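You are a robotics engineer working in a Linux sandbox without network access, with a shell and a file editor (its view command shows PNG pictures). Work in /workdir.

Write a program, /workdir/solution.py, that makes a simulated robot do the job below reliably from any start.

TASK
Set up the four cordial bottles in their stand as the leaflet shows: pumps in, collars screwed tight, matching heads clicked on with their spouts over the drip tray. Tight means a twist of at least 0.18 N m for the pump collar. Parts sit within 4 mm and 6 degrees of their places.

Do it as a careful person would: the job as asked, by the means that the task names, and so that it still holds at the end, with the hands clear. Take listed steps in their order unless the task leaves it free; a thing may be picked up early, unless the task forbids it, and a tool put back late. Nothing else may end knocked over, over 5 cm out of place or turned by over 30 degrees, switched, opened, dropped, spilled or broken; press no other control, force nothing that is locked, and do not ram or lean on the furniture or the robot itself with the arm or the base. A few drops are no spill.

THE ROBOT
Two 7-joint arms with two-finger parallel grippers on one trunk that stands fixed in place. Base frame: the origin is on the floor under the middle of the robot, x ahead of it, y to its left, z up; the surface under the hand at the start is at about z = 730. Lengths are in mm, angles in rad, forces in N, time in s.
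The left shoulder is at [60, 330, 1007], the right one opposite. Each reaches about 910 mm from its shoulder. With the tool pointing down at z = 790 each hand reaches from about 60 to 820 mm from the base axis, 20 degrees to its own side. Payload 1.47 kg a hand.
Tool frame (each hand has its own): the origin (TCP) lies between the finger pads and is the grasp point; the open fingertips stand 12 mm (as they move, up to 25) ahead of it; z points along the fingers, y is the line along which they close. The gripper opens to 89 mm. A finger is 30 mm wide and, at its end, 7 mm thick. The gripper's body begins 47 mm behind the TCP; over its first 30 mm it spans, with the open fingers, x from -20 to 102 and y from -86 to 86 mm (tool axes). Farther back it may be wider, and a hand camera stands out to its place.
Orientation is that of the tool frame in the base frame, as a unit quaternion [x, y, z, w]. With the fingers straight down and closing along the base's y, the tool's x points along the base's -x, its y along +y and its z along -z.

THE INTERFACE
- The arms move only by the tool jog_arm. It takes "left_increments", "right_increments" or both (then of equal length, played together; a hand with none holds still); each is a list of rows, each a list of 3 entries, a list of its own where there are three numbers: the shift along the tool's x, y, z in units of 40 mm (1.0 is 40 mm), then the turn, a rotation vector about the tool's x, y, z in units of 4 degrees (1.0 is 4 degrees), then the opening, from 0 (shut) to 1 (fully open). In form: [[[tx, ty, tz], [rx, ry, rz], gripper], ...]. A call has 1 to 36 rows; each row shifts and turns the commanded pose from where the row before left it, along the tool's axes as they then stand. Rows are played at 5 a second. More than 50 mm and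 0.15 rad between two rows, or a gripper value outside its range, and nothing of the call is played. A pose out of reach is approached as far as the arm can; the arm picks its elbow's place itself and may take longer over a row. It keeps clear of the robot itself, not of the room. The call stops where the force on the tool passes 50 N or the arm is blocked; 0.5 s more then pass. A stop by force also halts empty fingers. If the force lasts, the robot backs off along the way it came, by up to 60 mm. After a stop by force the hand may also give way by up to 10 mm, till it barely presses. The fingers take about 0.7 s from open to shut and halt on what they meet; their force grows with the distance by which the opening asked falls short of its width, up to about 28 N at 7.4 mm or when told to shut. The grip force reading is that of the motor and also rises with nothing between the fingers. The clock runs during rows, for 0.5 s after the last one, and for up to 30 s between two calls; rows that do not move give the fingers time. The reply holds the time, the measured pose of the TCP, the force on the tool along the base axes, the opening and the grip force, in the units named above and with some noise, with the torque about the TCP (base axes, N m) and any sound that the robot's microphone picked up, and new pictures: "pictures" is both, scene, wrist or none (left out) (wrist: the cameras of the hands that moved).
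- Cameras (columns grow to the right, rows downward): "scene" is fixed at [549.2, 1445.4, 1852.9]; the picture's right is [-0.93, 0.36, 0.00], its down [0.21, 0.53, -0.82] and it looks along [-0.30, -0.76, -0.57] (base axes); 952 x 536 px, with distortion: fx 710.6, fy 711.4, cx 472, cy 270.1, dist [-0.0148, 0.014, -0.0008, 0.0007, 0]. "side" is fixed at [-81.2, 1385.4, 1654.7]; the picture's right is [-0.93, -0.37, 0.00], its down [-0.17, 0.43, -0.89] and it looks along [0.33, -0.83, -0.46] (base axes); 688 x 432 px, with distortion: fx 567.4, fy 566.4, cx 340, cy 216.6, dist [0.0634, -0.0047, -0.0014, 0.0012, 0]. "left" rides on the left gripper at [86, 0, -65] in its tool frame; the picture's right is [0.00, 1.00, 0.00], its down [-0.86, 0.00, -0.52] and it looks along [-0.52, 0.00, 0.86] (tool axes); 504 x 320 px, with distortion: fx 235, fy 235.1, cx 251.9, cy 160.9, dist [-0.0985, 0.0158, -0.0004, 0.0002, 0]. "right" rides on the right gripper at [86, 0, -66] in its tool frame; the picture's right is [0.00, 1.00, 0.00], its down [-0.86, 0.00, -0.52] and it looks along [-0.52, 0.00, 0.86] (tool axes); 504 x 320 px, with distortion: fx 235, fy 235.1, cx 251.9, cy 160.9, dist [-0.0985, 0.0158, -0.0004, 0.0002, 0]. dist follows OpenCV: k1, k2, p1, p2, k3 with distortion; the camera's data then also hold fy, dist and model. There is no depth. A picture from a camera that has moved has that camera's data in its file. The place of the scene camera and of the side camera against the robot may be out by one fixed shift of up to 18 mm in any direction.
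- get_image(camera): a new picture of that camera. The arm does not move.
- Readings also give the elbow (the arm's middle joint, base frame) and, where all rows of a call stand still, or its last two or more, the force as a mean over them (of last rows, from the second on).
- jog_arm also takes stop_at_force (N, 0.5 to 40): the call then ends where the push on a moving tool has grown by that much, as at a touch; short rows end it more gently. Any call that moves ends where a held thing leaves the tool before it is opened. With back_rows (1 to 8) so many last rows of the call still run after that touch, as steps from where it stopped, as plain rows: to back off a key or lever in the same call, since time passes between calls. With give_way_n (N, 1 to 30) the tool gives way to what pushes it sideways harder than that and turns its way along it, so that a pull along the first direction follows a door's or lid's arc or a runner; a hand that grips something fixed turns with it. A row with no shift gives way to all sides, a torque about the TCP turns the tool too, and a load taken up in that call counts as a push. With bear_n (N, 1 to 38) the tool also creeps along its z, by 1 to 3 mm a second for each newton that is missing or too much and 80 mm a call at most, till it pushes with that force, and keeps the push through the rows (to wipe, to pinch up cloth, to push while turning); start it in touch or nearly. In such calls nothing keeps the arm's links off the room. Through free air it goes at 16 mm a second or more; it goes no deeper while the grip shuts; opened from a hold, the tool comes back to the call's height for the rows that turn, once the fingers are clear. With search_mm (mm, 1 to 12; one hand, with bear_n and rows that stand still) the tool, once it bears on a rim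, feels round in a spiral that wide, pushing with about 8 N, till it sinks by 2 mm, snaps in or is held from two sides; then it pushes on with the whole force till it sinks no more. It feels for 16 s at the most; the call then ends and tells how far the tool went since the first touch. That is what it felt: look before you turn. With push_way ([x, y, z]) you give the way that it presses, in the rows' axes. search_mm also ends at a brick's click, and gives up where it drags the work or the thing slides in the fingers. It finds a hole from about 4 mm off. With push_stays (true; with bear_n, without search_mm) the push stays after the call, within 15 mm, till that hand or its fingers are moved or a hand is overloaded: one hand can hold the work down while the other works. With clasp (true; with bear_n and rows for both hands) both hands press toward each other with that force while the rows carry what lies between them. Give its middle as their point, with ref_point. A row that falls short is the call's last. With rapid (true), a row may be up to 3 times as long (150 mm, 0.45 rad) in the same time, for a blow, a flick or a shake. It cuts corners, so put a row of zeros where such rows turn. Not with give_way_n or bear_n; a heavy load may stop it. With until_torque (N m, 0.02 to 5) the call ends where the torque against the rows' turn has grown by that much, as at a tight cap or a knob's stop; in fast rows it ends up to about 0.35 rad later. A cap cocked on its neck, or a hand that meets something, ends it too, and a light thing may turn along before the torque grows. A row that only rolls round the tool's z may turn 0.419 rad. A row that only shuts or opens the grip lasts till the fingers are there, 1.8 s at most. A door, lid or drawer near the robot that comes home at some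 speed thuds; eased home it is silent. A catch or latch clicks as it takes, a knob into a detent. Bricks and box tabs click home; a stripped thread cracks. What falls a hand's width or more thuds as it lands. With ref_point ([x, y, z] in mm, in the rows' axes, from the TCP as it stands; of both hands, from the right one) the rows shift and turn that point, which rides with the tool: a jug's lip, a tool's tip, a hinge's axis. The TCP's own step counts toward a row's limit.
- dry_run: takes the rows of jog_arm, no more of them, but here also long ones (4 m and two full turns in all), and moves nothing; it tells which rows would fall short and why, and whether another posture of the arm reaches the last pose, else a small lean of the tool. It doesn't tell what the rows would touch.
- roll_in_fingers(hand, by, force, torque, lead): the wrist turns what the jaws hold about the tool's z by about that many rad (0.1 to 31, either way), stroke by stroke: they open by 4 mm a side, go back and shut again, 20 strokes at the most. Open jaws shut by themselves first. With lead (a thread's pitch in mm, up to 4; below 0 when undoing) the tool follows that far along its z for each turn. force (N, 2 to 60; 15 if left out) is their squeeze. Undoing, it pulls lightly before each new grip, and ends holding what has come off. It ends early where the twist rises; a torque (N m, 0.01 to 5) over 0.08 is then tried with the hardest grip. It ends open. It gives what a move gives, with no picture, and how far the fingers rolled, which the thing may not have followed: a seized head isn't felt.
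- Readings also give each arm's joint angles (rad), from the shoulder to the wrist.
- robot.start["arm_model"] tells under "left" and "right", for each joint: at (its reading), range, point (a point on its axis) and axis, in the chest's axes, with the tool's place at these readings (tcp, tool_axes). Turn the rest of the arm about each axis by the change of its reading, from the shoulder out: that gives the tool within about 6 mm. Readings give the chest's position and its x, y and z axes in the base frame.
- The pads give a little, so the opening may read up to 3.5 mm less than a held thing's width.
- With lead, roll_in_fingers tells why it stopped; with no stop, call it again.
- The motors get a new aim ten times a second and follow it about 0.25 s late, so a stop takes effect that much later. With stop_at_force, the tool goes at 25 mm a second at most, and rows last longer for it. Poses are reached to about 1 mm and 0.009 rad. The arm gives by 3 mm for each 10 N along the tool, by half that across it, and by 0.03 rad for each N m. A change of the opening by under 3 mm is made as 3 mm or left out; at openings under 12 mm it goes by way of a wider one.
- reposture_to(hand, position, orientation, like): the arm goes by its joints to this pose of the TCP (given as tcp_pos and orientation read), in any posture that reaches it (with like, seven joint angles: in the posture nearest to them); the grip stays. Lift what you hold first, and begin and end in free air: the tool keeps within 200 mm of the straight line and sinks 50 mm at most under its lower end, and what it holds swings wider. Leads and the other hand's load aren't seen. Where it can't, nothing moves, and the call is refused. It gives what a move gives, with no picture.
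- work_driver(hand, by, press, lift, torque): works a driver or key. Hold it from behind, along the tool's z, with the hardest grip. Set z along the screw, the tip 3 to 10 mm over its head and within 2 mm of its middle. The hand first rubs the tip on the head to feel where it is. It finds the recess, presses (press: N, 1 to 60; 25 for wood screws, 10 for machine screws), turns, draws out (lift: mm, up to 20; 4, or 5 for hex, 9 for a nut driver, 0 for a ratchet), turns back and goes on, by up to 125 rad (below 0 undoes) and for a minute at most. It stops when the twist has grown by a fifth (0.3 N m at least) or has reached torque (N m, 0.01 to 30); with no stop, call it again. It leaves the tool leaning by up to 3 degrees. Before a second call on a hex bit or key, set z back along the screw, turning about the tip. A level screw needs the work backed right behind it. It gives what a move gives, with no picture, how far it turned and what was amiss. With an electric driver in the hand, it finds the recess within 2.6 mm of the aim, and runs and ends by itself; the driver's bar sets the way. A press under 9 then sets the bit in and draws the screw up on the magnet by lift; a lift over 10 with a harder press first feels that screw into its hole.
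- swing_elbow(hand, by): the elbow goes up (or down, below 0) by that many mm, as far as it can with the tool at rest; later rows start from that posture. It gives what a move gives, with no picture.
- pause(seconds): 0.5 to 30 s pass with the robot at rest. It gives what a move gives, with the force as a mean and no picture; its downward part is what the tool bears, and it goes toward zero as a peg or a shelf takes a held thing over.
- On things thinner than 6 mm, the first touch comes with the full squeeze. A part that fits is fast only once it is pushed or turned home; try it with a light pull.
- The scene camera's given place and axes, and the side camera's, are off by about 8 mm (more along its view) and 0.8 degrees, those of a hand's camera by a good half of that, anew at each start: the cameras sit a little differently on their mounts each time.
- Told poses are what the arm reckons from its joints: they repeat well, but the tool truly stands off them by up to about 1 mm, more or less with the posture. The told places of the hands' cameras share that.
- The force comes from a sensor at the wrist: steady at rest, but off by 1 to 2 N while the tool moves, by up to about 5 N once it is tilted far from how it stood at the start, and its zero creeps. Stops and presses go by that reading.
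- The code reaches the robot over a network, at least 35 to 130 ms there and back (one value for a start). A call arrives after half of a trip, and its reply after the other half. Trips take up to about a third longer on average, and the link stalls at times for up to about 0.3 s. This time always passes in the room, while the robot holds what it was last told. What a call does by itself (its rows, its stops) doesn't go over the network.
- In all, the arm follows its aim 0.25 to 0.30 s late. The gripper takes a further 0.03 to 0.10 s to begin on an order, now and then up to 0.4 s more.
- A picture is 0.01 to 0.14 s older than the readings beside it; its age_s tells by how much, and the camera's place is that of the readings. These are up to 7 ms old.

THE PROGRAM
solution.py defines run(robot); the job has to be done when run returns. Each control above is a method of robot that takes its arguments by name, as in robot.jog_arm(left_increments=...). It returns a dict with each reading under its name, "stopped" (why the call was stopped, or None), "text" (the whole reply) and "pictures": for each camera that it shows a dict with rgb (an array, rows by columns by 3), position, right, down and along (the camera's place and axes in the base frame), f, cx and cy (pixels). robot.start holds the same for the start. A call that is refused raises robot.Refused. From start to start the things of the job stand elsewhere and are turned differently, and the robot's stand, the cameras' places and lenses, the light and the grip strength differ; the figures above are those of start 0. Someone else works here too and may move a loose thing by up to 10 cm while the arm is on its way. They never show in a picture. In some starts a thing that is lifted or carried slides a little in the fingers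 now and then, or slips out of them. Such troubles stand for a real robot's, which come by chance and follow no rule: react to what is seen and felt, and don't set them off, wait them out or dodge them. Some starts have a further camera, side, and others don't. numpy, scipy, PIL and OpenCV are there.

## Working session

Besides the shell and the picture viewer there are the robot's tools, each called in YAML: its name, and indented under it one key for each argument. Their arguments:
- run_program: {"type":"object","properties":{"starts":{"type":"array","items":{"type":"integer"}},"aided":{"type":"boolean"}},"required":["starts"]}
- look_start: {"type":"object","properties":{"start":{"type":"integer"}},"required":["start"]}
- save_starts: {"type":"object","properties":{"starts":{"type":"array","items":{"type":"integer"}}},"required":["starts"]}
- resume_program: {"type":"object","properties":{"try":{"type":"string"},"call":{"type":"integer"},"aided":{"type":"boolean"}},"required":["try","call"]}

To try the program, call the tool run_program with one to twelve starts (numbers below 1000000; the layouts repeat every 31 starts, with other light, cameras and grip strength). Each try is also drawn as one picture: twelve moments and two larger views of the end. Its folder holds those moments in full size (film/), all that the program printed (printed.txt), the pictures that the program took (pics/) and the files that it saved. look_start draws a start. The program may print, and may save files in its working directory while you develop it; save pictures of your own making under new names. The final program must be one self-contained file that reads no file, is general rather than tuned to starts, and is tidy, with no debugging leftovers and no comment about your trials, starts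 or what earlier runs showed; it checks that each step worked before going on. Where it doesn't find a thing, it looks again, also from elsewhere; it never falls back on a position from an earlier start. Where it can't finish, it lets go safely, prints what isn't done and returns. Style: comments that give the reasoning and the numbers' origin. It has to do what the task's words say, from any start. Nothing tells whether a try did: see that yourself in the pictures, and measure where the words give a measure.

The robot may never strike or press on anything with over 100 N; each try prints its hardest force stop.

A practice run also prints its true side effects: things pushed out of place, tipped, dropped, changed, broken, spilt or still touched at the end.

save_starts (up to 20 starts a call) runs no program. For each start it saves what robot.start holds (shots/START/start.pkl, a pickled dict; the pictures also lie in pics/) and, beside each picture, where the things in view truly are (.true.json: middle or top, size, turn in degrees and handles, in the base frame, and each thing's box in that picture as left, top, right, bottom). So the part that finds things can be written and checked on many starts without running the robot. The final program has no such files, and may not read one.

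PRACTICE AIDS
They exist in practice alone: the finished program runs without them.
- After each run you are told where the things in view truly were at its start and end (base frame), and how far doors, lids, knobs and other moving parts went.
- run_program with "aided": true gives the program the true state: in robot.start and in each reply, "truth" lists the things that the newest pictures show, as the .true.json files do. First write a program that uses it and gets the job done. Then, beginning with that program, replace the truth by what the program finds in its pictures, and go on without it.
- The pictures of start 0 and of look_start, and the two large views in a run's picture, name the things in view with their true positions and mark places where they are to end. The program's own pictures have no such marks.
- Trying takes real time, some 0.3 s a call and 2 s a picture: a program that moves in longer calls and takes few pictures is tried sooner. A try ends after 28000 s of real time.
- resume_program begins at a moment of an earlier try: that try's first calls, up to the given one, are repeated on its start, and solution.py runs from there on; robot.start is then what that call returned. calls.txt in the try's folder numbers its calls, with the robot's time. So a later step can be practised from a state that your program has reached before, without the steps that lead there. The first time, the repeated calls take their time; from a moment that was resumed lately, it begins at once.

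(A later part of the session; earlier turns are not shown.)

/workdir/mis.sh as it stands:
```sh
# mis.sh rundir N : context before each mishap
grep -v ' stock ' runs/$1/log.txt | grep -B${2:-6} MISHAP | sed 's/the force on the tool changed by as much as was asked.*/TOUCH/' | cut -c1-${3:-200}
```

run_program:
  starts: [63,69,72,76,79,84,70,75]
  aided: true

```text
start 63: the program ran to its end; ended at 1084 s after 549 calls; force stops 0; side effects: none; picture: runs/018_start63/film.png
truly, at the start (base frame, mm): bottle stand middle [563.0, -51.0, 758.0], turned -16.0 degrees; cordial bottle middle [629.0, 335.0, 807.0], turned -74.0 degrees; pump middle [700.0, -237.0, 825.0], turned -90.0 degrees; cordial bottle middle [501.0, 324.0, 807.0], turned 83.0 degrees; pump middle [700.0, -299.0, 825.0], turned -90.0 degrees; cordial bottle middle [531.0, 193.0, 807.0], turned 143.0 degrees; pump middle [700.0, -361.0, 825.0], turned -90.0 degrees; cordial bottle middle [443.0, 222.0, 807.0], turned 64.0 degrees; pump middle [700.0, -423.0, 825.0], turned -90.0 degrees; pump collar middle [628.0, -210.0, 745.0], turned -70.0 degrees; pump head middle [502.0, -297.0, 748.0], turned -90.0 degrees; pump collar middle [571.0, -348.0, 745.0], turned -83.0 degrees; pump head middle [482.0, -483.0, 748.0], turned -2.0 degrees; pump collar middle [426.0, -292.0, 743.0], turned 86.0 degrees; pump head middle [601.0, -283.0, 748.0], turned -73.0 degrees; pump collar middle [675.0, -480.0, 743.0], turned 77.0 degrees
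truly, at the end (base frame, mm): bottle stand middle [563.0, -51.0, 758.0], turned -16.0 degrees; cordial bottle middle [469.0, 4.0, 817.0], turned -108.0 degrees; pump middle [604.0, -33.0, 847.0], turned -77.0 degrees; cordial bottle middle [537.0, -14.0, 817.0], turned 74.0 degrees; pump middle [537.0, -14.0, 847.0], turned -77.0 degrees; cordial bottle middle [605.0, -33.0, 817.0], turned 163.0 degrees; pump middle [470.0, 4.0, 847.0], turned -31.0 degrees; cordial bottle middle [672.0, -53.0, 817.0], turned -18.0 degrees; pump middle [672.0, -53.0, 847.0], turned -62.0 degrees; pump collar middle [605.0, -33.0, 883.0], turned -92.0 degrees; pump head middle [464.0, -18.0, 929.0], turned -15.0 degrees; pump collar middle [672.0, -52.0, 883.0], turned -31.0 degrees; pump head middle [531.0, -36.0, 929.0], turned -16.0 degrees; pump collar middle [537.0, -14.0, 883.0], turned -159.0 degrees; pump head middle [598.0, -55.0, 929.0], turned -16.0 degrees; pump collar middle [469.0, 4.0, 883.0], turned -139.0 degrees

start 69: the program ran to its end; ended at 811 s after 346 calls; force stops 0; side effects: none; picture: runs/018_start69/film.png
truly, at the start (base frame, mm): bottle stand middle [586.0, 208.0, 758.0], turned 173.0 degrees; cordial bottle middle [629.0, 555.0, 807.0], turned -116.0 degrees; pump middle [688.0, -90.0, 825.0], turned -90.0 degrees; cordial bottle middle [425.0, 378.0, 805.0], turned 149.0 degrees; pump middle [689.0, -152.0, 825.0], turned -90.0 degrees; cordial bottle middle [614.0, 430.0, 807.0], turned -58.0 degrees; pump middle [689.0, -214.0, 825.0], turned -90.0 degrees; cordial bottle middle [482.0, 483.0, 807.0], turned -98.0 degrees; pump middle [689.0, -276.0, 825.0], turned -90.0 degrees; pump collar middle [497.0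, -165.0, 745.0], turned 32.0 degrees; pump head middle [473.0, -12.0, 742.0], turned -95.0 degrees; pump collar middle [616.0, -158.0, 745.0], turned 101.0 degrees; pump head middle [519.0, -321.0, 743.0], turned -124.0 degrees; pump collar middle [637.0, -88.0, 745.0], turned 81.0 degrees; pump head middle [457.0, -85.0, 748.0], turned 47.0 degrees; pump collar middle [441.0, -281.0, 745.0], turned 73.0 degrees
truly, at the end (base frame, mm): bottle stand middle [587.0, 208.0, 758.0], turned 173.0 degrees; cordial bottle middle [687.0, 167.0, 817.0], turned 170.0 degrees; pump middle [688.0, 168.0, 847.0], turned -67.0 degrees; cordial bottle middle [618.0, 176.0, 817.0], turned 170.0 degrees; pump middle [479.0, 195.0, 847.0], turned -47.0 degrees; cordial bottle middle [549.0, 185.0, 817.0], turned -98.0 degrees; pump middle [617.0, 176.0, 847.0], turned -51.0 degrees; cordial bottle middle [479.0, 194.0, 817.0], turned -97.0 degrees; pump middle [549.0, 185.0, 847.0], turned -43.0 degrees; pump collar middle [687.0, 167.0, 883.0], turned 62.0 degrees; pump head middle [473.0, -12.0, 742.0], turned -95.0 degrees; pump collar middle [549.0, 185.0, 884.0], turned -72.0 degrees; pump head middle [519.0, -321.0, 743.0], turned -124.0 degrees; pump collar middle [637.0, -88.0, 745.0], turned 81.0 degrees; pump head middle [457.0, -85.0, 748.0], turned 47.0 degrees; pump collar middle [618.0, 176.0, 883.0], turned 104.0 degrees
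Looking round again: the red bottle's collar did not come tight.
Looking round again: the left arm has no free way.
Looking round again: the left arm has no free way.
Looking round again: the left arm has no free way.
Looking round again: the left arm has no free way.
Looking round again: the left arm has no free way.
Looking round again: the left arm has no free way.
Looking round again: the left arm has no free way.
Looking round again: the left arm has no free way.
Looking round again: the left arm has no free way.
Looking round again: the left arm has no free way.
Looking round again: the left arm has no free way.
Looking round again: the left arm has no free way.
Looking round again: the left arm has no free way.
Looking round again: the left arm has no free way.
Looking round again: the left arm has no free way.
Looking round again: the left arm has no free way.
Looking round again: the left arm has no free way.
Looking round again: the left arm has no free way.
Looking round again: the left arm has no free way.
Looking round again: the left arm has no free way.
Looking round again: the left arm has no free way.
Looking round again: the left arm has no free way.
Looking round again: the left arm has no free way.
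Looking round again: the left arm has no free way.
The left hand stays where it is: the left arm has no free way.
Not done at the yellow bottle: the collar is not in place.
Not done at the yellow bottle: the collar is not tight.
Not done at the red bottle: the collar is not tight.
Not done at the teal bottle: the head is not in place.
Not done at the teal bottle: the head is not clicked on.
Not done at the green bottle: the head is not in place.
Not done at the green bottle: the head is not clicked on.
Not done at the yellow bottle: the head is not in place.
Not done at the yellow bottle: the head is not clicked on.
Not done at the red bottle: the head is not in place.
Not done at the red bottle: the head is not clicked on.

start 72: the program ran to its end; ended at 1486 s after 744 calls; force stops 0; side effects: none; picture: runs/018_start72/film.png
truly, at the start (base frame, mm): bottle stand middle [642.0, 35.0, 758.0], turned -84.0 degrees; cordial bottle middle [449.0, 440.0, 807.0], turned -7.0 degrees; pump middle [700.0, -187.0, 825.0], turned -90.0 degrees; cordial bottle middle [529.0, 433.0, 807.0], turned -130.0 degrees; pump middle [700.0, -249.0, 825.0], turned -90.0 degrees; cordial bottle middle [614.0, 273.0, 807.0], turned -89.0 degrees; pump middle [700.0, -311.0, 825.0], turned -90.0 degrees; cordial bottle middle [455.0, 306.0, 807.0], turned -157.0 degrees; pump middle [700.0, -373.0, 825.0], turned -90.0 degrees; pump collar middle [755.0, -318.0, 743.0], turned 64.0 degrees; pump head middle [499.0, -265.0, 748.0], turned 141.0 degrees; pump collar middle [656.0, -188.0, 745.0], turned 92.0 degrees; pump head middle [442.0, -413.0, 748.0], turned -96.0 degrees; pump collar middle [627.0, -354.0, 745.0], turned -169.0 degrees; pump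 head middle [425.0, -204.0, 742.0], turned -9.0 degrees; pump collar middle [584.0, -426.0, 744.0], turned 177.0 degrees
truly, at the end (base frame, mm): bottle stand middle [628.0, 47.0, 758.0], turned -84.0 degrees; cordial bottle middle [644.0, 154.0, 817.0], turned 5.0 degrees; pump middle [644.0, 155.0, 847.0], turned -64.0 degrees; cordial bottle middle [651.0, 85.0, 817.0], turned 94.0 degrees; pump middle [651.0, 86.0, 847.0], turned -62.0 degrees; cordial bottle middle [659.0, 15.0, 817.0], turned -175.0 degrees; pump middle [666.0, -54.0, 847.0], turned -81.0 degrees; cordial bottle middle [666.0, -55.0, 817.0], turned 95.0 degrees; pump middle [659.0, 16.0, 847.0], turned -39.0 degrees; pump collar middle [666.0, -55.0, 883.0], turned 79.0 degrees; pump head middle [621.0, 152.0, 929.0], turned -83.0 degrees; pump collar middle [659.0, 15.0, 883.0], turned 91.0 degrees; pump head middle [628.0, 83.0, 929.0], turned -84.0 degrees; pump collar middle [644.0, 154.0, 883.0], turned -109.0 degrees; pump head middle [636.0, 13.0, 929.0], turned -83.0 degrees; pump collar middle [651.0, 85.0, 883.0], turned -79.0 degrees
Looking round again: the pump rack is not where it was.

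start 76: the program ran to its end; ended at 839 s after 366 calls; force stops 0; side effects: none; picture: runs/018_start76/film.png
truly, at the start (base frame, mm): bottle stand middle [478.0, 28.0, 758.0], turned 15.0 degrees; cordial bottle middle [519.0, 300.0, 807.0], turned -168.0 degrees; pump middle [600.0, -187.0, 825.0], turned -90.0 degrees; cordial bottle middle [446.0, 442.0, 807.0], turned 10.0 degrees; pump middle [600.0, -249.0, 825.0], turned -90.0 degrees; cordial bottle middle [425.0, 149.0, 756.0], turned 57.0 degrees; pump middle [600.0, -311.0, 825.0], turned -90.0 degrees; cordial bottle middle [366.0, 384.0, 807.0], turned 20.0 degrees; pump middle [600.0, -373.0, 825.0], turned -90.0 degrees; pump collar middle [500.0, -178.0, 745.0], turned -90.0 degrees; pump head middle [402.0, -247.0, 748.0], turned -90.0 degrees; pump collar middle [332.0, -186.0, 743.0], turned 53.0 degrees; pump head middle [373.0, -413.0, 748.0], turned 5.0 degrees; pump collar middle [399.0, -120.0, 739.0], turned -100.0 degrees; pump head middle [548.0, -254.0, 748.0], turned -172.0 degrees; pump collar middle [500.0, -382.0, 745.0], turned -90.0 degrees
truly, at the end (base frame, mm): bottle stand middle [479.0, 28.0, 758.0], turned 15.0 degrees; cordial bottle middle [370.0, 26.0, 817.0], turned -166.0 degrees; pump middle [506.0, 63.0, 847.0], turned -68.0 degrees; cordial bottle middle [438.0, 45.0, 817.0], turned 13.0 degrees; pump middle [574.0, 81.0, 847.0], turned -68.0 degrees; cordial bottle middle [506.0, 63.0, 817.0], turned 12.0 degrees; pump middle [370.0, 28.0, 847.0], turned -41.0 degrees; cordial bottle middle [573.0, 81.0, 817.0], turned 12.0 degrees; pump middle [438.0, 45.0, 847.0], turned -26.0 degrees; pump collar middle [573.0, 81.0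, 883.0], turned -68.0 degrees; pump head middle [402.0, -247.0, 748.0], turned -90.0 degrees; pump collar middle [438.0, 45.0, 884.0], turned -126.0 degrees; pump head middle [373.0, -413.0, 748.0], turned 5.0 degrees; pump collar middle [399.0, -120.0, 739.0], turned -100.0 degrees; pump head middle [548.0, -254.0, 748.0], turned -172.0 degrees; pump collar middle [506.0, 63.0, 883.0], turned -7.0 degrees
Looking round again: the green bottle's collar did not come tight.
Looking round again: the left arm has no free way.
Looking round again: the left arm has no free way.
Looking round again: the left arm has no free way.
Looking round again: the left arm has no free way.
Looking round again: the left arm has no free way.
Looking round again: the left arm has no free way.
Looking round again: the left arm has no free way.
Looking round again: the left arm has no free way.
Looking round again: the left arm has no free way.
Looking round again: the left arm has no free way.
Looking round again: the left arm has no free way.
Looking round again: the left arm has no free way.
Looking round again: the left arm has no free way.
Looking round again: the left arm has no free way.
Looking round again: the left arm has no free way.
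Looking round again: the left arm has no free way.
Looking round again: the left arm has no free way.
Looking round again: the left arm has no free way.
Looking round again: the left arm has no free way.
Looking round again: the left arm has no free way.
Looking round again: the left arm has no free way.
Looking round again: the left arm has no free way.
Looking round again: the left arm has no free way.
Looking round again: the left arm has no free way.
The left hand stays where it is: the left arm has no free way.
Not done at the teal bottle: the collar is not in place.
Not done at the teal bottle: the collar is not tight.
Not done at the green bottle: the collar is not tight.
Not done at the yellow bottle: the head is not in place.
Not done at the yellow bottle: the head is not clicked on.
Not done at the red bottle: the head is not in place.
Not done at the red bottle: the head is not clicked on.
Not done at the teal bottle: the head is not in place.
Not done at the teal bottle: the head is not clicked on.
Not done at the green bottle: the head is not in place.
Not done at the green bottle: the head is not clicked on.

start 79: the program ran to its end; ended at 1235 s after 637 calls; force stops 0; side effects: none; picture: runs/018_start79/film.png
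truly, at the start (base frame, mm): bottle stand middle [640.0, 75.0, 758.0], turned -174.0 degrees; cordial bottle middle [664.0, 421.0, 807.0], turned -43.0 degrees; pump middle [752.0, -119.0, 825.0], turned -95.0 degrees; cordial bottle middle [592.0, 503.0, 807.0], turned -11.0 degrees; pump middle [747.0, -180.0, 825.0], turned -95.0 degrees; cordial bottle middle [653.0, 315.0, 807.0], turned -35.0 degrees; pump middle [741.0, -242.0, 825.0], turned -95.0 degrees; cordial bottle middle [507.0, 330.0, 807.0], turned 13.0 degrees; pump middle [735.0, -304.0, 825.0], turned -95.0 degrees; pump collar middle [694.0, -232.0, 745.0], turned -111.0 degrees; pump head middle [550.0, -160.0, 748.0], turned -95.0 degrees; pump collar middle [682.0, -145.0, 745.0], turned 111.0 degrees; pump head middle [505.0, -302.0, 748.0], turned 96.0 degrees; pump collar middle [594.0, -217.0, 745.0], turned -93.0 degrees; pump head middle [510.0, -94.0, 748.0], turned 168.0 degrees; pump collar middle [599.0, -291.0, 745.0], turned 96.0 degrees
truly, at the end (base frame, mm): bottle stand middle [603.0, 90.0, 758.0], turned -154.0 degrees; cordial bottle middle [710.0, 111.0, 817.0], turned -65.0 degrees; pump middle [582.0, 50.0, 847.0], turned -65.0 degrees; cordial bottle middle [646.0, 80.0, 817.0], turned 24.0 degrees; pump middle [519.0, 20.0, 847.0], turned -68.0 degrees; cordial bottle middle [583.0, 50.0, 817.0], turned 24.0 degrees; pump middle [709.0, 111.0, 847.0], turned -75.0 degrees; cordial bottle middle [520.0, 20.0, 817.0], turned 24.0 degrees; pump middle [646.0, 80.0, 847.0], turned -77.0 degrees; pump collar middle [520.0, 20.0, 883.0], turned -108.0 degrees; pump head middle [699.0, 131.0, 929.0], turned -154.0 degrees; pump collar middle [583.0, 50.0, 883.0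], turned -59.0 degrees; pump head middle [636.0, 101.0, 929.0], turned -155.0 degrees; pump collar middle [710.0, 111.0, 883.0], turned -74.0 degrees; pump head middle [573.0, 71.0, 929.0], turned -154.0 degrees; pump collar middle [646.0, 80.0, 883.0], turned 130.0 degrees

start 84: the program ran to its end; ended at 929 s after 394 calls; force stops 0; side effects: none; picture: runs/018_start84/film.png
truly, at the start (base frame, mm): bottle stand middle [567.0, 120.0, 758.0], turned -170.0 degrees; cordial bottle middle [638.0, 405.0, 807.0], turned -117.0 degrees; pump middle [700.0, -137.0, 825.0], turned -90.0 degrees; cordial bottle middle [459.0, 471.0, 807.0], turned 29.0 degrees; pump middle [700.0, -199.0, 825.0], turned -90.0 degrees; cordial bottle middle [554.0, 289.0, 807.0], turned -70.0 degrees; pump middle [700.0, -261.0, 825.0], turned -90.0 degrees; cordial bottle middle [464.0, 343.0, 807.0], turned -107.0 degrees; pump middle [700.0, -323.0, 825.0], turned -90.0 degrees; pump collar middle [652.0, -131.0, 745.0], turned 167.0 degrees; pump head middle [502.0, -197.0, 748.0], turned -90.0 degrees; pump collar middle [585.0, -191.0, 745.0], turned 103.0 degrees; pump head middle [558.0, -396.0, 742.0], turned -60.0 degrees; pump collar middle [600.0, -264.0, 745.0], turned -90.0 degrees; pump head middle [548.0, -120.0, 748.0], turned -152.0 degrees; pump collar middle [433.0, -324.0, 744.0], turned -3.0 degrees
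truly, at the end (base frame, mm): bottle stand middle [567.0, 120.0, 758.0], turned -170.0 degrees; cordial bottle middle [675.0, 112.0, 817.0], turned -82.0 degrees; pump middle [468.0, 74.0, 847.0], turned -40.0 degrees; cordial bottle middle [606.0, 100.0, 817.0], turned 8.0 degrees; pump middle [675.0, 113.0, 847.0], turned -73.0 degrees; cordial bottle middle [537.0, 87.0, 817.0], turned -82.0 degrees; pump middle [607.0, 100.0, 847.0], turned -72.0 degrees; cordial bottle middle [468.0, 75.0, 817.0], turned -81.0 degrees; pump middle [538.0, 87.0, 847.0], turned -41.0 degrees; pump collar middle [468.0, 75.0, 884.0], turned -136.0 degrees; pump head middle [502.0, -197.0, 748.0], turned -90.0 degrees; pump collar middle [675.0, 112.0, 883.0], turned 122.0 degrees; pump head middle [558.0, -396.0, 742.0], turned -60.0 degrees; pump collar middle [606.0, 100.0, 883.0], turned -88.0 degrees; pump head middle [548.0, -120.0, 748.0], turned -152.0 degrees; pump collar middle [537.0, 87.0, 883.0], turned 179.0 degrees
Looking round again: the yellow bottle's collar did not come tight.
Looking round again: the right arm has no free way.
Looking round again: the right arm has no free way.
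Looking round again: the right arm has no free way.
Looking round again: the right arm has no free way.
Looking round again: the right arm has no free way.
Looking round again: the right arm has no free way.
Looking round again: the right arm has no free way.
Looking round again: the right arm has no free way.
Looking round again: the right arm has no free way.
Looking round again: the right arm has no free way.
Looking round again: the right arm has no free way.
Looking round again: the right arm has no free way.
Looking round again: the right arm has no free way.
Looking round again: the right arm has no free way.
Looking round again: the right arm has no free way.
Looking round again: the right arm has no free way.
Looking round again: the right arm has no free way.
Looking round again: the right arm has no free way.
Looking round again: the right arm has no free way.
Looking round again: the right arm has no free way.
Looking round again: the right arm has no free way.
Looking round again: the right arm has no free way.
Looking round again: the right arm has no free way.
Looking round again: the right arm has no free way.
The right hand stays where it is: the right arm has no free way.
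Not done at the yellow bottle: the collar is not tight.
Not done at the teal bottle: the head is not in place.
Not done at the teal bottle: the head is not clicked on.
Not done at the green bottle: the head is not in place.
Not done at the green bottle: the head is not clicked on.
Not done at the red bottle: the head is not in place.
Not done at the red bottle: the head is not clicked on.
Not done at the yellow bottle: the head is not in place.
Not done at the yellow bottle: the head is not clicked on.

start 70: the program ran to its end; ended at 683 s after 308 calls; force stops 0; side effects: none; picture: runs/018_start70/film.png
truly, at the start (base frame, mm): bottle stand middle [508.0, 86.0, 758.0], turned -97.0 degrees; cordial bottle middle [530.0, 486.0, 807.0], turned -45.0 degrees; pump middle [600.0, -137.0, 825.0], turned -90.0 degrees; cordial bottle middle [536.0, 345.0, 807.0], turned -96.0 degrees; pump middle [600.0, -199.0, 825.0], turned -90.0 degrees; cordial bottle middle [350.0, 441.0, 807.0], turned -63.0 degrees; pump middle [600.0, -261.0, 825.0], turned -90.0 degrees; cordial bottle middle [363.0, 279.0, 807.0], turned 64.0 degrees; pump middle [600.0, -323.0, 825.0], turned -90.0 degrees; pump collar middle [332.0, -310.0, 744.0], turned 171.0 degrees; pump head middle [349.0, -81.0, 742.0], turned -85.0 degrees; pump collar middle [533.0, -178.0, 745.0], turned 75.0 degrees; pump head middle [418.0, -333.0, 748.0], turned -113.0 degrees; pump collar middle [469.0, -226.0, 745.0], turned 136.0 degrees; pump head middle [390.0, -158.0, 748.0], turned -15.0 degrees; pump collar middle [495.0, -357.0, 745.0], turned 85.0 degrees
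truly, at the end (base frame, mm): bottle stand middle [508.0, 86.0, 758.0], turned -98.0 degrees; cordial bottle middle [549.0, 186.0, 817.0], turned -100.0 degrees; pump middle [524.0, -20.0, 847.0], turned -57.0 degrees; cordial bottle middle [540.0, 117.0, 817.0], turned 172.0 degrees; pump middle [539.0, 116.0, 847.0], turned -59.0 degrees; cordial bottle middle [531.0, 47.0, 817.0], turned 172.0 degrees; pump middle [549.0, 187.0, 847.0], turned -61.0 degrees; cordial bottle middle [522.0, -21.0, 817.0], turned 82.0 degrees; pump middle [532.0, 48.0, 847.0], turned -58.0 degrees; pump collar middle [332.0, -310.0, 744.0], turned 171.0 degrees; pump head middle [349.0, -81.0, 742.0], turned -85.0 degrees; pump collar middle [533.0, -178.0, 745.0], turned 75.0 degrees; pump head middle [418.0, -333.0, 748.0], turned -113.0 degrees; pump collar middle [549.0, 186.0, 883.0], turned 166.0 degrees; pump head middle [390.0, -158.0, 748.0], turned -15.0 degrees; pump collar middle [540.0, 117.0, 884.0], turned -159.0 degrees
Looking round again: the green bottle's collar did not come tight.
Looking round again: the right arm has no free way.
Looking round again: the right arm has no free way.
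Looking round again: the right arm has no free way.
Looking round again: the right arm has no free way.
Looking round again: the right arm has no free way.
Looking round again: the right arm has no free way.
Looking round again: the right arm has no free way.
Looking round again: the right arm has no free way.
Looking round again: the right arm has no free way.
Looking round again: the right arm has no free way.
Looking round again: the right arm has no free way.
Looking round again: the right arm has no free way.
Looking round again: the right arm has no free way.
Looking round again: the right arm has no free way.
Looking round again: the right arm has no free way.
Looking round again: the right arm has no free way.
Looking round again: the right arm has no free way.
Looking round again: the right arm has no free way.
Looking round again: the right arm has no free way.
Looking round again: the right arm has no free way.
Looking round again: the right arm has no free way.
Looking round again: the right arm has no free way.
Looking round again: the right arm has no free way.
Looking round again: the right arm has no free way.
The right hand stays where it is: the right arm has no free way.
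Not done at the red bottle: the collar is not in place.
Not done at the red bottle: the collar is not tight.
Not done at the yellow bottle: the collar is not in place.
Not done at the yellow bottle: the collar is not tight.
Not done at the green bottle: the collar is not tight.
Not done at the teal bottle: the head is not in place.
Not done at the teal bottle: the head is not clicked on.
Not done at the red bottle: the head is not in place.
Not done at the red bottle: the head is not clicked on.
Not done at the yellow bottle: the head is not in place.
Not done at the yellow bottle: the head is not clicked on.
Not done at the green bottle: the head is not in place.
Not done at the green bottle: the head is not clicked on.

start 75: the program ran to its end; ended at 2763 s after 1199 calls; force stops 2, the hardest at 65 N; side effects: none; picture: runs/018_start75/film.png
truly, at the start (base frame, mm): bottle stand middle [481.0, 126.0, 758.0], turned -88.0 degrees; cordial bottle middle [520.0, 446.0, 807.0], turned -64.0 degrees; pump middle [600.0, -87.0, 825.0], turned -90.0 degrees; cordial bottle middle [462.0, 530.0, 807.0], turned 83.0 degrees; pump middle [600.0, -149.0, 825.0], turned -90.0 degrees; cordial bottle middle [551.0, 329.0, 807.0], turned 129.0 degrees; pump middle [600.0, -211.0, 825.0], turned -90.0 degrees; cordial bottle middle [371.0, 346.0, 807.0], turned -52.0 degrees; pump middle [600.0, -273.0, 825.0], turned -90.0 degrees; pump collar middle [654.0, -150.0, 743.0], turned 48.0 degrees; pump head middle [487.0, -193.0, 748.0], turned -160.0 degrees; pump collar middle [349.0, -222.0, 745.0], turned 141.0 degrees; pump head middle [345.0, -312.0, 748.0], turned -90.0 degrees; pump collar middle [414.0, -248.0, 745.0], turned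 2.0 degrees; pump head middle [405.0, -90.0, 748.0], turned 81.0 degrees; pump collar middle [549.0, -291.0, 745.0], turned -93.0 degrees
truly, at the end (base frame, mm): bottle stand middle [383.0, 106.0, 758.0], turned -56.0 degrees; cordial bottle middle [346.0, 209.0, 817.0], turned -56.0 degrees; pump middle [347.0, 209.0, 847.0], turned -35.0 degrees; cordial bottle middle [386.0, 151.0, 817.0], turned 34.0 degrees; pump middle [466.0, 36.0, 847.0], turned -30.0 degrees; cordial bottle middle [425.0, 93.0, 817.0], turned 34.0 degrees; pump middle [386.0, 152.0, 847.0], turned 5.0 degrees; cordial bottle middle [465.0, 35.0, 817.0], turned -146.0 degrees; pump middle [424.0, 93.0, 847.0], turned -15.0 degrees; pump collar middle [654.0, -152.0, 743.0], turned 53.0 degrees; pump head middle [488.0, -202.0, 748.0], turned -159.0 degrees; pump collar middle [351.0, -234.0, 745.0], turned 143.0 degrees; pump head middle [350.0, -324.0, 748.0], turned -88.0 degrees; pump collar middle [346.0, 209.0, 884.0], turned 132.0 degrees; pump head middle [404.0, -100.0, 748.0], turned 82.0 degrees; pump collar middle [553.0, -298.0, 745.0], turned -92.0 degrees
e green bottle.
Looking round again: no hand can get at the red bottle.
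Looking round again: something is in the way of setting the pump down.
Looking round again: the right arm was stopped on its way: stopped (right hand): the force on the tool passed its limit at 63 N (the readings are from after the stop); the commanded pose is now the measured one.
Looking round again: the right arm was stopped on its way: stopped (right hand): the force on the tool passed its limit at 65 N (the readings are from after the stop); the commanded pose is now the measured one.
Looking round again: something is in the way of setting the pump down.
Looking round again: the pump does not go into its seat.
Looking round again: no hand can get at the pump.
Looking round again: no hand can get at the pump.
Looking round again: no hand can get at the pump.
Looking round again: no hand can get at the pump.
Looking round again: no hand can get at the pump.
Looking round again: no hand can get at the pump.
Looking round again: no hand can get at the pump.
Looking round again: no hand can get at the pump.
Looking round again: no hand can get at the pump.
Looking round again: no hand can get at the pump.
Looking round again: no hand can get at the pump.
Looking round again: no hand can get at the pump.
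Looking round again: no hand can get at the pump.
Looking round again: no hand can get at the pump.
Looking round again: no hand can get at the pump.
Looking round again: no hand can get at the pump.
Looking round again: no hand can get at the pump.
Not done at the teal bottle: the pump is not in place.
Not done at the yellow bottle: the collar is not in place.
Not done at the yellow bottle: the collar is not tight.
Not done at the green bottle: the collar is not in place.
Not done at the green bottle: the collar is not tight.
Not done at the red bottle: the collar is not in place.
Not done at the red bottle: the collar is not tight.
Not done at the teal bottle: the collar is not in place.
Not done at the teal bottle: the collar is not tight.
Not done at the yellow bottle: the head is not in place.
Not done at the yellow bottle: the head is not clicked on.
Not done at the green bottle: the head is not in place.
Not done at the green bottle: the head is not clicked on.
Not done at the red bottle: the head is not in place.
Not done at the red bottle: the head is not clicked on.
Not done at the teal bottle: the head is not in place.
Not done at the teal bottle: the head is not clicked on.
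```

```bash
cd /workdir && bash mis.sh 018_start70 22 260 | head -40; bash mis.sh 018_start76 16 260 | head -18
```

```text
[287 627s]      . r jog_  (538.5 117.1 903.1 y18.6 t0.4) w 52.2 F [ 0.5 -0.2 -0.1] T [ 0.02  0.09 -0.01] right hand out of reach, approached as far as the arm can: row 1 (row 1: joint 7 at its end (1 is at the shoulder); short by 0.0 mm and 0.105 rad)
[288 628s]      . r jog_  (538.6 117.1 903.2 y18.5 t0.4) w 35.9 F [ 0.2 -0.4  0.2] T [ 0.07  0.05 -0.01] 
[289 636s]      . r jog_  (538.5 117.1 903.2 y18.6 t0.4) w 35.9 F [ 0.5 -0.2  0.3] T [0.06 0.11 0.  ] 
[290 637s]      . r jog_  (538.6 117.1 903.2 y18.5 t0.4) w 52.2 F [ 0.3 -0.1  0. ] T [0.02 0.07 0.  ] 
[291 638s]      . r jog_  (538.6 117.1 903.2 y18.6 t0.4) w 52.2 F [ 0.3 -0.1  0.1] T [ 0.02  0.06 -0.01] right hand out of reach, approached as far as the arm can: row 1 (row 1: joint 7 at its end (1 is at the shoulder); short by 0.0 mm and 0.105 rad)
[292 639s]      . r jog_  (538.6 117.1 903.3 y18.5 t0.4) w 35.9 F [ 0.3 -0.1 -0.1] T [0.04 0.08 0.  ] 
[293 647s]      . r jog_  (538.6 117.1 903.2 y18.5 t0.4) w 35.9 F [ 0.3 -0.4  0.3] T [0.07 0.08 0.  ] 
[294 648s]      . r jog_  (538.6 117.1 903.3 y18.5 t0.4) w 52.2 F [ 0.3 -0.4 -0.1] T [0.06 0.07 0.  ] 
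[295 648s]      . r jog_  (538.6 117.1 903.2 y18.5 t0.4) w 52.2 F [ 0.2 -0.1  0. ] T [0.01 0.05 0.  ] right hand out of reach, approached as far as the arm can: row 1 (row 1: joint 7 at its end (1 is at the shoulder); short by 0.0 mm and 0.105 rad)
[296 650s]      . r jog_  (538.6 117.0 903.3 y18.5 t0.4) w 35.9 F [ 0.3 -0.1 -0.1] T [ 0.04  0.08 -0.01] 
[297 657s]      . r jog_  (538.6 117.0 903.3 y18.5 t0.4) w 35.9 F [ 0.3 -0.3  0.1] T [0.06 0.08 0.  ] 
[298 658s]      . r jog_  (538.7 117.0 903.3 y18.5 t0.4) w 52.2 F [ 0.3 -0.1  0. ] T [0.02 0.07 0.  ] 
[299 659s]      . r jog_  (538.7 117.0 903.3 y18.5 t0.4) w 52.2 F [ 0.3 -0.2  0.2] T [0.03 0.07 0.  ] right hand out of reach, approached as far as the arm can: row 1 (row 1: joint 7 at its end (1 is at the shoulder); short by 0.0 mm and 0.105 rad)
[300 661s]      . r jog_  (538.7 117.1 903.3 y18.5 t0.4) w 35.9 F [ 0.3 -0.3  0.1] T [ 0.04  0.07 -0.01] 
[301 669s]      . r jog_  (538.7 117.1 903.3 y18.5 t0.4) w 35.9 F [ 0.3 -0.3  0. ] T [0.05 0.08 0.  ] 
[302 670s]      . r jog_  (538.7 117.1 903.3 y18.5 t0.4) w 52.2 F [ 0.3 -0.2  0. ] T [0.03 0.07 0.  ] 
[303 671s]      . r jog_  (538.7 117.1 903.3 y18.5 t0.4) w 52.2 F [ 0.2 -0.3  0. ] T [0.04 0.05 0.  ] right hand out of reach, approached as far as the arm can: row 1 (row 1: joint 7 at its end (1 is at the shoulder); short by 0.0 mm and 0.105 rad)
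[304 672s]      . r jog_  (538.7 117.0 903.4 y18.5 t0.4) w 35.9 F [ 0.4 -0.3  0.3] T [0.03 0.07 0.  ] 
[305 680s]      . r jog_  (538.7 117.1 903.4 y18.5 t0.4) w 35.9 F [ 0.4 -0.2  0.1] T [ 0.04  0.09 -0.01] 
[306 681s]      . r jog_  (538.7 117.1 903.4 y18.5 t0.4) w 52.2 F [ 0.1 -0.2  0. ] T [0.03 0.04 0.  ] 
[307 682s]      . r jog_  (538.7 117.1 903.4 y18.5 t0.4) w 52.2 F [ 0.2 -0.3 -0.1] T [0.04 0.06 0.  ] 
[308 682s]      . r jog_  (536.9 118.2 911.2 y19.0 t0.4) w 52.2 F [ 0.2 -0.1 -0.2] T [0.02 0.07 0.  ] right hand out of reach, approached as far as the arm can: row 1 (row 1: joint 7 at its end (1 is at the shoulder); short by 10.0 mm and 0.0 rad)
[308 682s] MISHAP the green bottle's collar did not come tight
[308 682s] MISHAP the right arm has no free way
[308 682s] MISHAP the right arm has no free way
[308 682s] MISHAP the right arm has no free way
[308 682s] MISHAP the right arm has no free way
[308 682s] MISHAP the right arm has no free way
[308 682s] MISHAP the right arm has no free way
[308 682s] MISHAP the right arm has no free way
[308 682s] MISHAP the right arm has no free way
[308 682s] MISHAP the right arm has no free way
[308 682s] MISHAP the right arm has no free way
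[308 682s] MISHAP the right arm has no free way
[308 682s] MISHAP the right arm has no free way
[308 682s] MISHAP the right arm has no free way
[308 682s] MISHAP the right arm has no free way
[308 682s] MISHAP the right arm has no free way
[308 682s] MISHAP the right arm has no free way
[308 682s] MISHAP the right arm has no free way
[351 802s]      . l jog_  (438.5 45.0 902.3 y-82.6 t0.7) w 35.2 F [-0.2  0.1  0.3] T [-0.03 -0.02  0.  ] 
[352 804s]      . l jog_  (438.5 45.0 902.3 y-82.6 t0.7) w 51.2 F [-0.2  0.3  0.5] T [-0.05 -0.04 -0.01] 
[353 804s]      . l jog_  (438.5 45.0 902.3 y-82.6 t0.7) w 51.2 F [-0.5  0.1  0.4] T [-0.02 -0.07  0.  ] left hand out of reach, approached as far as the arm can: row 1 (row 1: joint 7 at its end (1 is at the shoulder); short by 0.0 mm and 0.105 rad)
[354 806s]      . l jog_  (438.5 45.0 902.4 y-82.6 t0.7) w 35.2 F [-0.4  0.   0.3] T [-0.01 -0.06  0.  ] 
[355 814s]      . l jog_  (438.5 45.0 902.4 y-82.6 t0.7) w 35.2 F [-0.5  0.2  0.5] T [-0.04 -0.08  0.  ] 
[356 815s]      . l jog_  (438.5 45.0 902.4 y-82.6 t0.7) w 51.2 F [-0.3  0.2  0.4] T [-0.04 -0.05  0.  ] 
[357 816s]      . l jog_  (438.5 45.0 902.4 y-82.6 t0.7) w 51.2 F [-0.2  0.3  0.3] T [-0.06 -0.03 -0.01] left hand out of reach, approached as far as the arm can: row 1 (row 1: joint 7 at its end (1 is at the shoulder); short by 0.0 mm and 0.105 rad)
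[358 817s]      . l jog_  (438.4 45.0 902.4 y-82.6 t0.7) w 35.2 F [-0.5  0.2  0.5] T [-0.04 -0.08 -0.01] 
[359 825s]      . l jog_  (438.4 45.0 902.4 y-82.6 t0.7) w 35.2 F [-0.3  0.2  0.7] T [-0.04 -0.05 -0.01] 
[360 826s]      . l jog_  (438.4 45.0 902.4 y-82.6 t0.7) w 51.2 F [-0.2  0.   0.5] T [-0.01 -0.04  0.  ] 
[361 827s]      . l jog_  (438.5 45.0 902.4 y-82.6 t0.7) w 51.2 F [-0.1  0.3  0.4] T [-0.05 -0.01  0.  ] left hand out of reach, approached as far as the arm can: row 1 (row 1: joint 7 at its end (1 is at the shoulder); short by 0.0 mm and 0.105 rad)
[362 828s]      . l jog_  (438.4 45.0 902.5 y-82.6 t0.7) w 35.2 F [-0.1  0.1  0.4] T [-0.03 -0.02 -0.01] 
[363 836s]      . l jog_  (438.4 45.0 902.5 y-82.6 t0.7) w 35.2 F [-0.3  0.2  0.4] T [-0.04 -0.06  0.  ] 
[364 837s]      . l jog_  (438.4 45.0 902.5 y-82.6 t0.7) w 51.2 F [-0.2  0.1  0.6] T [-0.01 -0.03  0.  ] 
[365 838s]      . l jog_  (438.5 45.0 902.5 y-82.6 t0.7) w 51.2 F [-0.3  0.2  0.5] T [-0.04 -0.05  0.  ] 
[366 838s]      . l jog_  (438.0 44.9 938.4 y-82.6 t0.7) w 51.2 F [-0.9  0.3  0.8] T [-0.05 -0.14 -0.01] 
[366 838s] MISHAP the green bottle's collar did not come tight
[366 838s] MISHAP the left arm has no free way
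```

```bash
cd /workdir && grep -E "MISHAP|INSTALL|SET_DOWN|SLIDE|down:" runs/018_start75/log.txt | cut -c1-170 | head -90
```

```text
[28 59s] INSTALL teal bottle -> teal cpu 41
[46 116s]   down: left 1.0 lateral [0.5 0.2]
[49 119s] INSTALL green bottle -> green cpu 43
[71 151s]   down: left 1.6 lateral [ 0.2 -0. ]
[74 154s] INSTALL red bottle -> red cpu 45
[94 183s]   down: left 2.2 lateral [ 0.3 -0.5]
[97 186s] INSTALL yellow bottle -> yellow cpu 46
[117 214s]   down: left 1.5 lateral [ 0.4 -0.2]
[120 217s] INSTALL pump -> teal cpu 51
[140 255s]   down: left 2.4 lateral [ 1.  -0.1]
[143 258s] INSTALL pump -> green cpu 56
[163 298s]   down: left -0.5 lateral [1.3 0.7]
[166 300s] INSTALL pump -> red cpu 60
[184 333s]   down: left -0.1 lateral [0.  0.1]
[187 336s] INSTALL pump -> yellow cpu 64
[205 366s]   down: left 0.2 lateral [ 0.2 -0.8]
[208 368s] INSTALL collar -> teal cpu 74
[228 412s]   down: left 1.1 lateral [ 0.6 -0.2]
[273 562s] MISHAP the teal bottle's collar did not come tight
[310 660s] INSTALL green bottle -> green cpu 153
[318 702s] MISHAP the fingers met something on their way to the green bottle
[347 762s] MISHAP no hand can get at the red bottle
[374 838s] INSTALL pump -> yellow cpu 186
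[390 877s]   down: left -0.8 lateral [0.3 0.8]
[393 880s] INSTALL pump -> teal cpu 190
[413 910s]   down: left 124.6 lateral [0.2 0.2]
[422 922s]   down: left 124.5 lateral [1.2 0.2]
[432 953s]   down: left 93.1 lateral [0.4 1. ]
[435 976s] SET_DOWN 
[442 989s] MISHAP something is in the way of setting the pump down
[483 1086s] INSTALL pump -> teal cpu 228
[486 1106s] MISHAP the right arm was stopped on its way: stopped (right hand): the force on the tool passed its limit at 63 N (the readings are from after the stop); the 
[528 1207s] INSTALL pump -> teal cpu 255
[531 1228s] MISHAP the right arm was stopped on its way: stopped (right hand): the force on the tool passed its limit at 65 N (the readings are from after the stop); the 
[573 1325s] INSTALL pump -> teal cpu 280
[585 1356s]   down: left 141.3 lateral [1.3 0.7]
[602 1379s]   down: left 125.4 lateral [ 0.5 -0.6]
[616 1411s]   down: left 123.4 lateral [-0.7  0.4]
[619 1431s] SET_DOWN 
[626 1442s] MISHAP something is in the way of setting the pump down
[669 1537s] INSTALL pump -> teal cpu 319
[678 1566s]   down: left 122.6 lateral [0.5 0.5]
[693 1586s]   down: left 142.7 lateral [0.2 1.9]
[707 1620s]   down: left 125.3 lateral [-0.2  0.2]
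[710 1639s] SET_DOWN 
[718 1655s] MISHAP the pump does not go into its seat
[746 1716s] INSTALL pump -> green cpu 339
[763 1756s]   down: left 0.8 lateral [-0.3  0.3]
[766 1759s] MISHAP no hand can get at the pump
[794 1820s] MISHAP no hand can get at the pump
[821 1882s] MISHAP no hand can get at the pump
[848 1943s] MISHAP no hand can get at the pump
[875 2006s] MISHAP no hand can get at the pump
[902 2070s] MISHAP no hand can get at the pump
[929 2135s] MISHAP no hand can get at the pump
[956 2197s] MISHAP no hand can get at the pump
[983 2260s] MISHAP no hand can get at the pump
[1010 2323s] MISHAP no hand can get at the pump
[1037 2386s] MISHAP no hand can get at the pump
[1064 2448s] MISHAP no hand can get at the pump
[1091 2512s] MISHAP no hand can get at the pump
[1118 2575s] MISHAP no hand can get at the pump
[1145 2636s] MISHAP no hand can get at the pump
[1172 2700s] MISHAP no hand can get at the pump
[1199 2763s] MISHAP no hand can get at the pump
```

```bash
cd /workdir && awk -F'[[ ]' '$2>=270 && $2<=312' runs/018_start75/log.txt | cut -c1-230 | head -120
```

```text
[270 559s]      . l jog_  (503.8 233.5 902.9 y-60.0 t0.5) w 35.5 F [ 0.6  0.6 -0.2] T [-0.09  0.07  0.  ] 
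[271 560s]      . l jog_  (503.8 233.5 902.9 y-60.0 t0.5) w 51.6 F [ 0.6  0.6 -0.3] T [-0.09  0.09  0.  ] 
[272 561s]      . l jog_  (503.8 233.5 902.9 y-60.0 t0.5) w 51.6 F [ 0.6  0.6 -0.3] T [-0.11  0.07  0.01] 
[273 562s]      . l jog_  (503.5 233.3 939.3 y-59.9 t0.5) w 51.6 F [ 0.6  0.1 -0.2] T [-0.02  0.09 -0.01] 
[273 562s] MISHAP the teal bottle's collar did not come tight
[274 565s]      . l repo  (399.6 120.2 1080.2 y-0.1 t9.9) w 51.6 F [ 0.2  0.4 -0.2] T [-0.06  0.03  0.  ] 
[275 567s]      . l jog_  (400.6 119.7 1080.3 y-0.1 t9.9) w 19.6 F [ 0.  -0.3 -0.1] T [ 0.03 -0.01 -0.01] 
[276 567s]      . l jog_  (400.6 119.7 1080.3 y-0.1 t9.9) w 19.6 F [ 0.  -0.3 -0.2] T [ 0.04  0.   -0.02] 
[277 573s]      . l repo  (500.1 230.2 1070.3 y-89.9 t0.1) w 19.6 F [ 0.4 -0.1 -0.4] T [0.01 0.05 0.  ] 
[278 574s]      . l jog_  (500.0 230.2 1070.3 y-89.9 t0.1) w 49.6 F [ 0.3 -0.2 -0.4] T [0.04 0.03 0.  ] 
[279 575s]      . l jog_  (500.1 230.2 1070.3 y-89.9 t0.1) w 49.6 F [ 0.3 -0.2 -0.4] T [0.02 0.04 0.  ] 
[280 579s]      . l repo  (480.4 200.3 1080.2 y90.0 t0.1) w 49.6 F [ 0.6  0.1 -0.3] T [-0.03  0.09 -0.01] 
[281 580s]      . l jog_  (480.4 200.4 1080.1 y90.0 t0.1) w 88.8 F [ 0.6  0.2 -0.3] T [-0.05  0.11 -0.01] 
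[282 581s]      . l jog_  (480.3 200.3 1080.1 y90.0 t0.1) w 88.8 F [ 0.6  0.1 -0.2] T [-0.03  0.09  0.  ] 
[283 586s]      . l repo  (400.1 419.4 1090.6 y-14.8 t9.9) w 88.8 F [ 0.7  0.2 -0.4] T [-0.03  0.1   0.01] 
[284 587s]      . l jog_  (400.2 419.4 1090.6 y-14.8 t9.9) w 88.8 F [ 0.8  0.2 -0.4] T [-0.03  0.11  0.01] 
[285 588s]      . l jog_  (400.2 419.3 1090.6 y-14.8 t9.9) w 88.8 F [ 0.6  0.1 -0.5] T [-0.03  0.09  0.01] 
[286 594s]      . r repo  (480.0 -130.4 1060.1 y-90.0 t0.3) w 30.4 F [ 0.2  0.2 -0.5] T [-0.03  0.04 -0.02] 
[287 595s]      . r jog_  (480.0 -130.4 1060.1 y-90.1 t0.3) w 19.6 F [ 0.3  0.1 -0.4] T [ 0.    0.06 -0.02] 
[288 596s]      . r jog_  (480.0 -130.5 1060.1 y-90.1 t0.3) w 19.6 F [ 0.2  0.1 -0.3] T [-0.02  0.04 -0.01] 
[289 600s]      . r repo  (479.7 -180.4 1059.8 y89.8 t0.2) w 19.6 F [ 0.3  0.3 -0.2] T [-0.04  0.05 -0.01] 
[290 601s]      . r jog_  (479.8 -180.4 1059.9 y89.8 t0.2) w 49.6 F [ 0.2  0.3 -0.3] T [-0.04  0.03 -0.02] 
[291 602s]      . r jog_  (479.8 -180.4 1059.9 y89.8 t0.2) w 49.6 F [ 0.4  0.3 -0.2] T [-0.05  0.06 -0.01] 
[292 604s]      . r repo  (480.4 -449.6 1049.9 y89.8 t0.1) w 49.6 F [ 0.3  0.2 -0.1] T [-0.02  0.04 -0.01] 
[293 606s]      . r jog_  (480.0 -450.4 1049.9 y89.8 t0.1) w 88.3 F [ 0.2  0.5 -0.2] T [-0.06  0.03 -0.01] 
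[294 607s]      . r jog_  (480.0 -450.2 1050.0 y89.8 t0.1) w 88.3 F [ 0.1  0.3 -0.2] T [-0.04  0.01 -0.01] 
[295 610s]      . r repo  (539.8 -329.8 1050.2 y29.8 t10.3) w 88.3 F [ 0.4 -0.1 -0.5] T [ 0.    0.06 -0.01] 
[296 610s]      . r jog_  (539.6 -330.1 1049.8 y29.9 t10.3) w 88.3 F [ 0.1  0.2 -0.2] T [-0.03  0.02 -0.01] 
[297 611s]      . r jog_  (539.6 -330.1 1049.9 y29.9 t10.3) w 88.3 F [ 0.1  0.1 -0.3] T [-0.02  0.01 -0.01] 
[298 613s]      . r repo  (400.7 -419.4 1069.8 y15.1 t12.2) w 88.3 F [0.2 0.4 0. ] T [-0.06  0.02 -0.01] 
[299 615s]      . r jog_  (400.2 -420.4 1069.9 y15.1 t12.2) w 88.3 F [ 0.1  0.1 -0.2] T [-0.02  0.01 -0.02] 
[300 616s]      . r jog_  (400.2 -420.3 1070.0 y15.1 t12.2) w 88.3 F [ 0.2  0.2 -0.1] T [-0.03  0.03 -0.02] 
[300 616s]   refit#101 collar (504.1 235.1 880.0 y-87.7 t0.0) d [-0.1  0.8  0. ] agr 0.0 ERR far
[300 616s]   confirm#102 collar (503.3 231.2 880.0 y-87.7 t0.0) d [-0.9 -3.   0. ] agr 0.0 ERR far
[300 616s]   refit#103 pump (509.5 163.0 766.0 y-127.6 t0.0) d [ 1.7 -0.5 -0. ] agr 0.14 ERR far
[300 616s]   refit#104 pump (511.4 94.3 766.0 y-87.7 t0.0) d [ 0.9  0.7 -0. ] agr 0.1 ERR far
[300 616s]   refit#105 pump (513.5 25.4 766.0 y-147.3 t0.0) d [ 0.1  1.7 -0. ] agr 0.11 ERR far
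[301 640s]      . l repo  (520.0 329.0 1040.5 y-60.1 t10.2) w 88.8 F [ 0.4  0.  -0.4] T [0.   0.05 0.02] 
[302 641s]      . l jog_  (520.6 329.9 1040.2 y-59.9 t10.1) w 88.8 F [ 0.1 -0.2 -0.2] T [0.03 0.01 0.  ] 
[303 645s]      . l repo  (520.5 330.0 1040.4 y180.0 t10.0) w 88.8 F [ 0.4  0.1 -0.1] T [-0.01  0.06  0.01] 
[304 646s]      . l jog_  (520.5 329.9 1040.3 y180.0 t10.0) w 88.8 F [0.3 0.1 0.1] T [-0.02  0.03  0.  ] 
[305 649s]      . l repo  (400.1 420.3 1090.1 y-15.1 t10.0) w 88.8 F [ 0.4 -0.2 -0.3] T [0.04 0.06 0.01] 
[306 653s]      . r repo  (660.2 -330.4 1040.0 y179.8 t9.9) w 88.3 F [ 0.   0.3 -0.5] T [-0.04  0.01 -0.03] 
[307 654s]      . r jog_  (660.0 -329.9 1040.1 y179.9 t9.8) w 88.3 F [ 0.3  0.2 -0.5] T [-0.02  0.03 -0.02] 
[308 655s]      . r repo  (660.0 -129.5 1040.7 y-180.0 t9.9) w 88.3 F [0.  0.8 0.3] T [-0.1   0.02 -0.04] 
[309 656s]      . r jog_  (659.9 -130.6 1039.7 y179.9 t9.9) w 88.3 F [ 0.2  0.4 -0.4] T [-0.06  0.03 -0.03] 
[310 660s]      . r repo  (399.8 -420.0 1070.4 y14.8 t12.1) w 88.3 F [0.4 0.3 0. ] T [-0.04  0.06 -0.01] 
[310 660s]   refit#106 pump (503.4 234.5 766.0 y172.4 t0.0) d [ 0.  -0.5 -0. ] agr 0.11 ERR far
[310 660s]   refit#107 green bottle (507.4 163.5 746.0 y-88.8 t0.0) d [-0.3 -0.   0. ] agr 0.0 ERR far
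[310 660s]   refit#108 red bottle (509.7 94.1 746.0 y-87.9 t0.0) d [-0.9  0.5 -0. ] agr 0.0 ERR far
[310 660s]   confirm#109 red bottle (509.3 93.5 745.7 y-86.6 t0.6) d [-0.6  0.3 -0.3] agr 0.0 ERR far
[310 660s]   refit#110 yellow bottle (515.0 23.2 746.0 y-88.3 t0.0) d [ 1.6 -0.5  0. ] agr 0.03 ERR far
[310 660s]    stock stand (481.7 127.5 730.0 y-87.7 t0.0) agr 0.03 ERR far
[310 660s]    stock pump rack (601.6 -186.1 736.0 y91.6 t0.0) agr 0.61 
[310 660s]    stock leaflet (686.5 207.9 730.0 y-88.7 t0.0) agr 0.51 
[310 660s]    stock teal bottle (505.0 233.5 746.0 y-88.3 t0.0) agr 0.00 ERR far
[310 660s]    stock green bottle (386.7 151.3 746.2 y34.3 t0.0) agr 0.28 ERR [0.7 0.3 0.2] tilt 0
[310 660s]    stock red bottle None 
[310 660s]    stock yellow bottle (465.6 34.2 745.6 y34.4 t0.0) agr 0.40 ERR [ 0.6  0.2 -0.4] tilt 0
[310 660s]    stock pump (466.6 35.1 767.2 y0.0 t0.0) agr 0.66 ERR [-0.4  0.1  1.3] tilt 0
[310 660s]    stock pump (425.2 93.9 767.3 y0.0 t0.0) agr 0.56 ERR [0.2 0.9 1.4] tilt 0
[310 660s]    stock pump (388.2 151.9 767.3 y0.0 t0.0) agr 0.70 ERR [0.2 0.9 1.3] tilt 0
[310 660s]    stock pump (284.9 136.0 733.2 y34.5 t85.3) agr 0.44 ERR far
[310 660s]    stock teal head (496.9 -224.1 736.0 y-158.9 t0.0) agr 0.62 ERR [ 0.8 -1.1  0.5] tilt 0
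[310 660s]    stock green head (373.2 -323.8 736.0 y-88.1 t0.0) agr 0.58 ERR [ 0.7 -0.6  0.5] tilt 0
[310 660s]    stock red head (382.0 -97.6 736.0 y81.6 t0.0) agr 0.65 ERR [ 0.3 -0.9  0.5] tilt 0
[310 660s]    stock yellow head (333.2 -29.1 730.0 y165.8 t0.0) agr 0.54 ERR far
[310 660s]    stock collar (553.5 -298.1 736.0 y-0.0 t0.0) agr 0.53 ERR [ 0.5 -0.1  0.5] tilt 0
[310 660s]    stock collar (351.7 -234.3 736.0 y-0.0 t0.0) agr 0.49 ERR [ 0.7 -0.3  0.5] tilt 0
[310 660s]    stock collar None 
[310 660s]    stock collar (651.9 -153.2 733.3 y-0.2 t10.8) agr 0.40 ERR [-0.3 -1.  -0.4] tilt 11
[310 660s] INSTALL green bottle -> green cpu 153
[310 660s] TAKE green bottle right cost 31.3 grasp 15.0 foot 0 tool (381.6 147.9 861.8 y-145.7 t30.0) way [0. 0. 1.]
[311 691s]      . r jog_  (400.1 -419.7 1070.3 y14.9 t12.0) w 67.6 F [ 0.1  0.2 -0.1] T [-0.03  0.01 -0.02] 
[312 694s]      . r repo  (347.6 98.1 986.7 y-145.6 t30.0) w 67.6 F [ 0.2  0.4 -0.4] T [-0.01  0.02 -0.06] 
```

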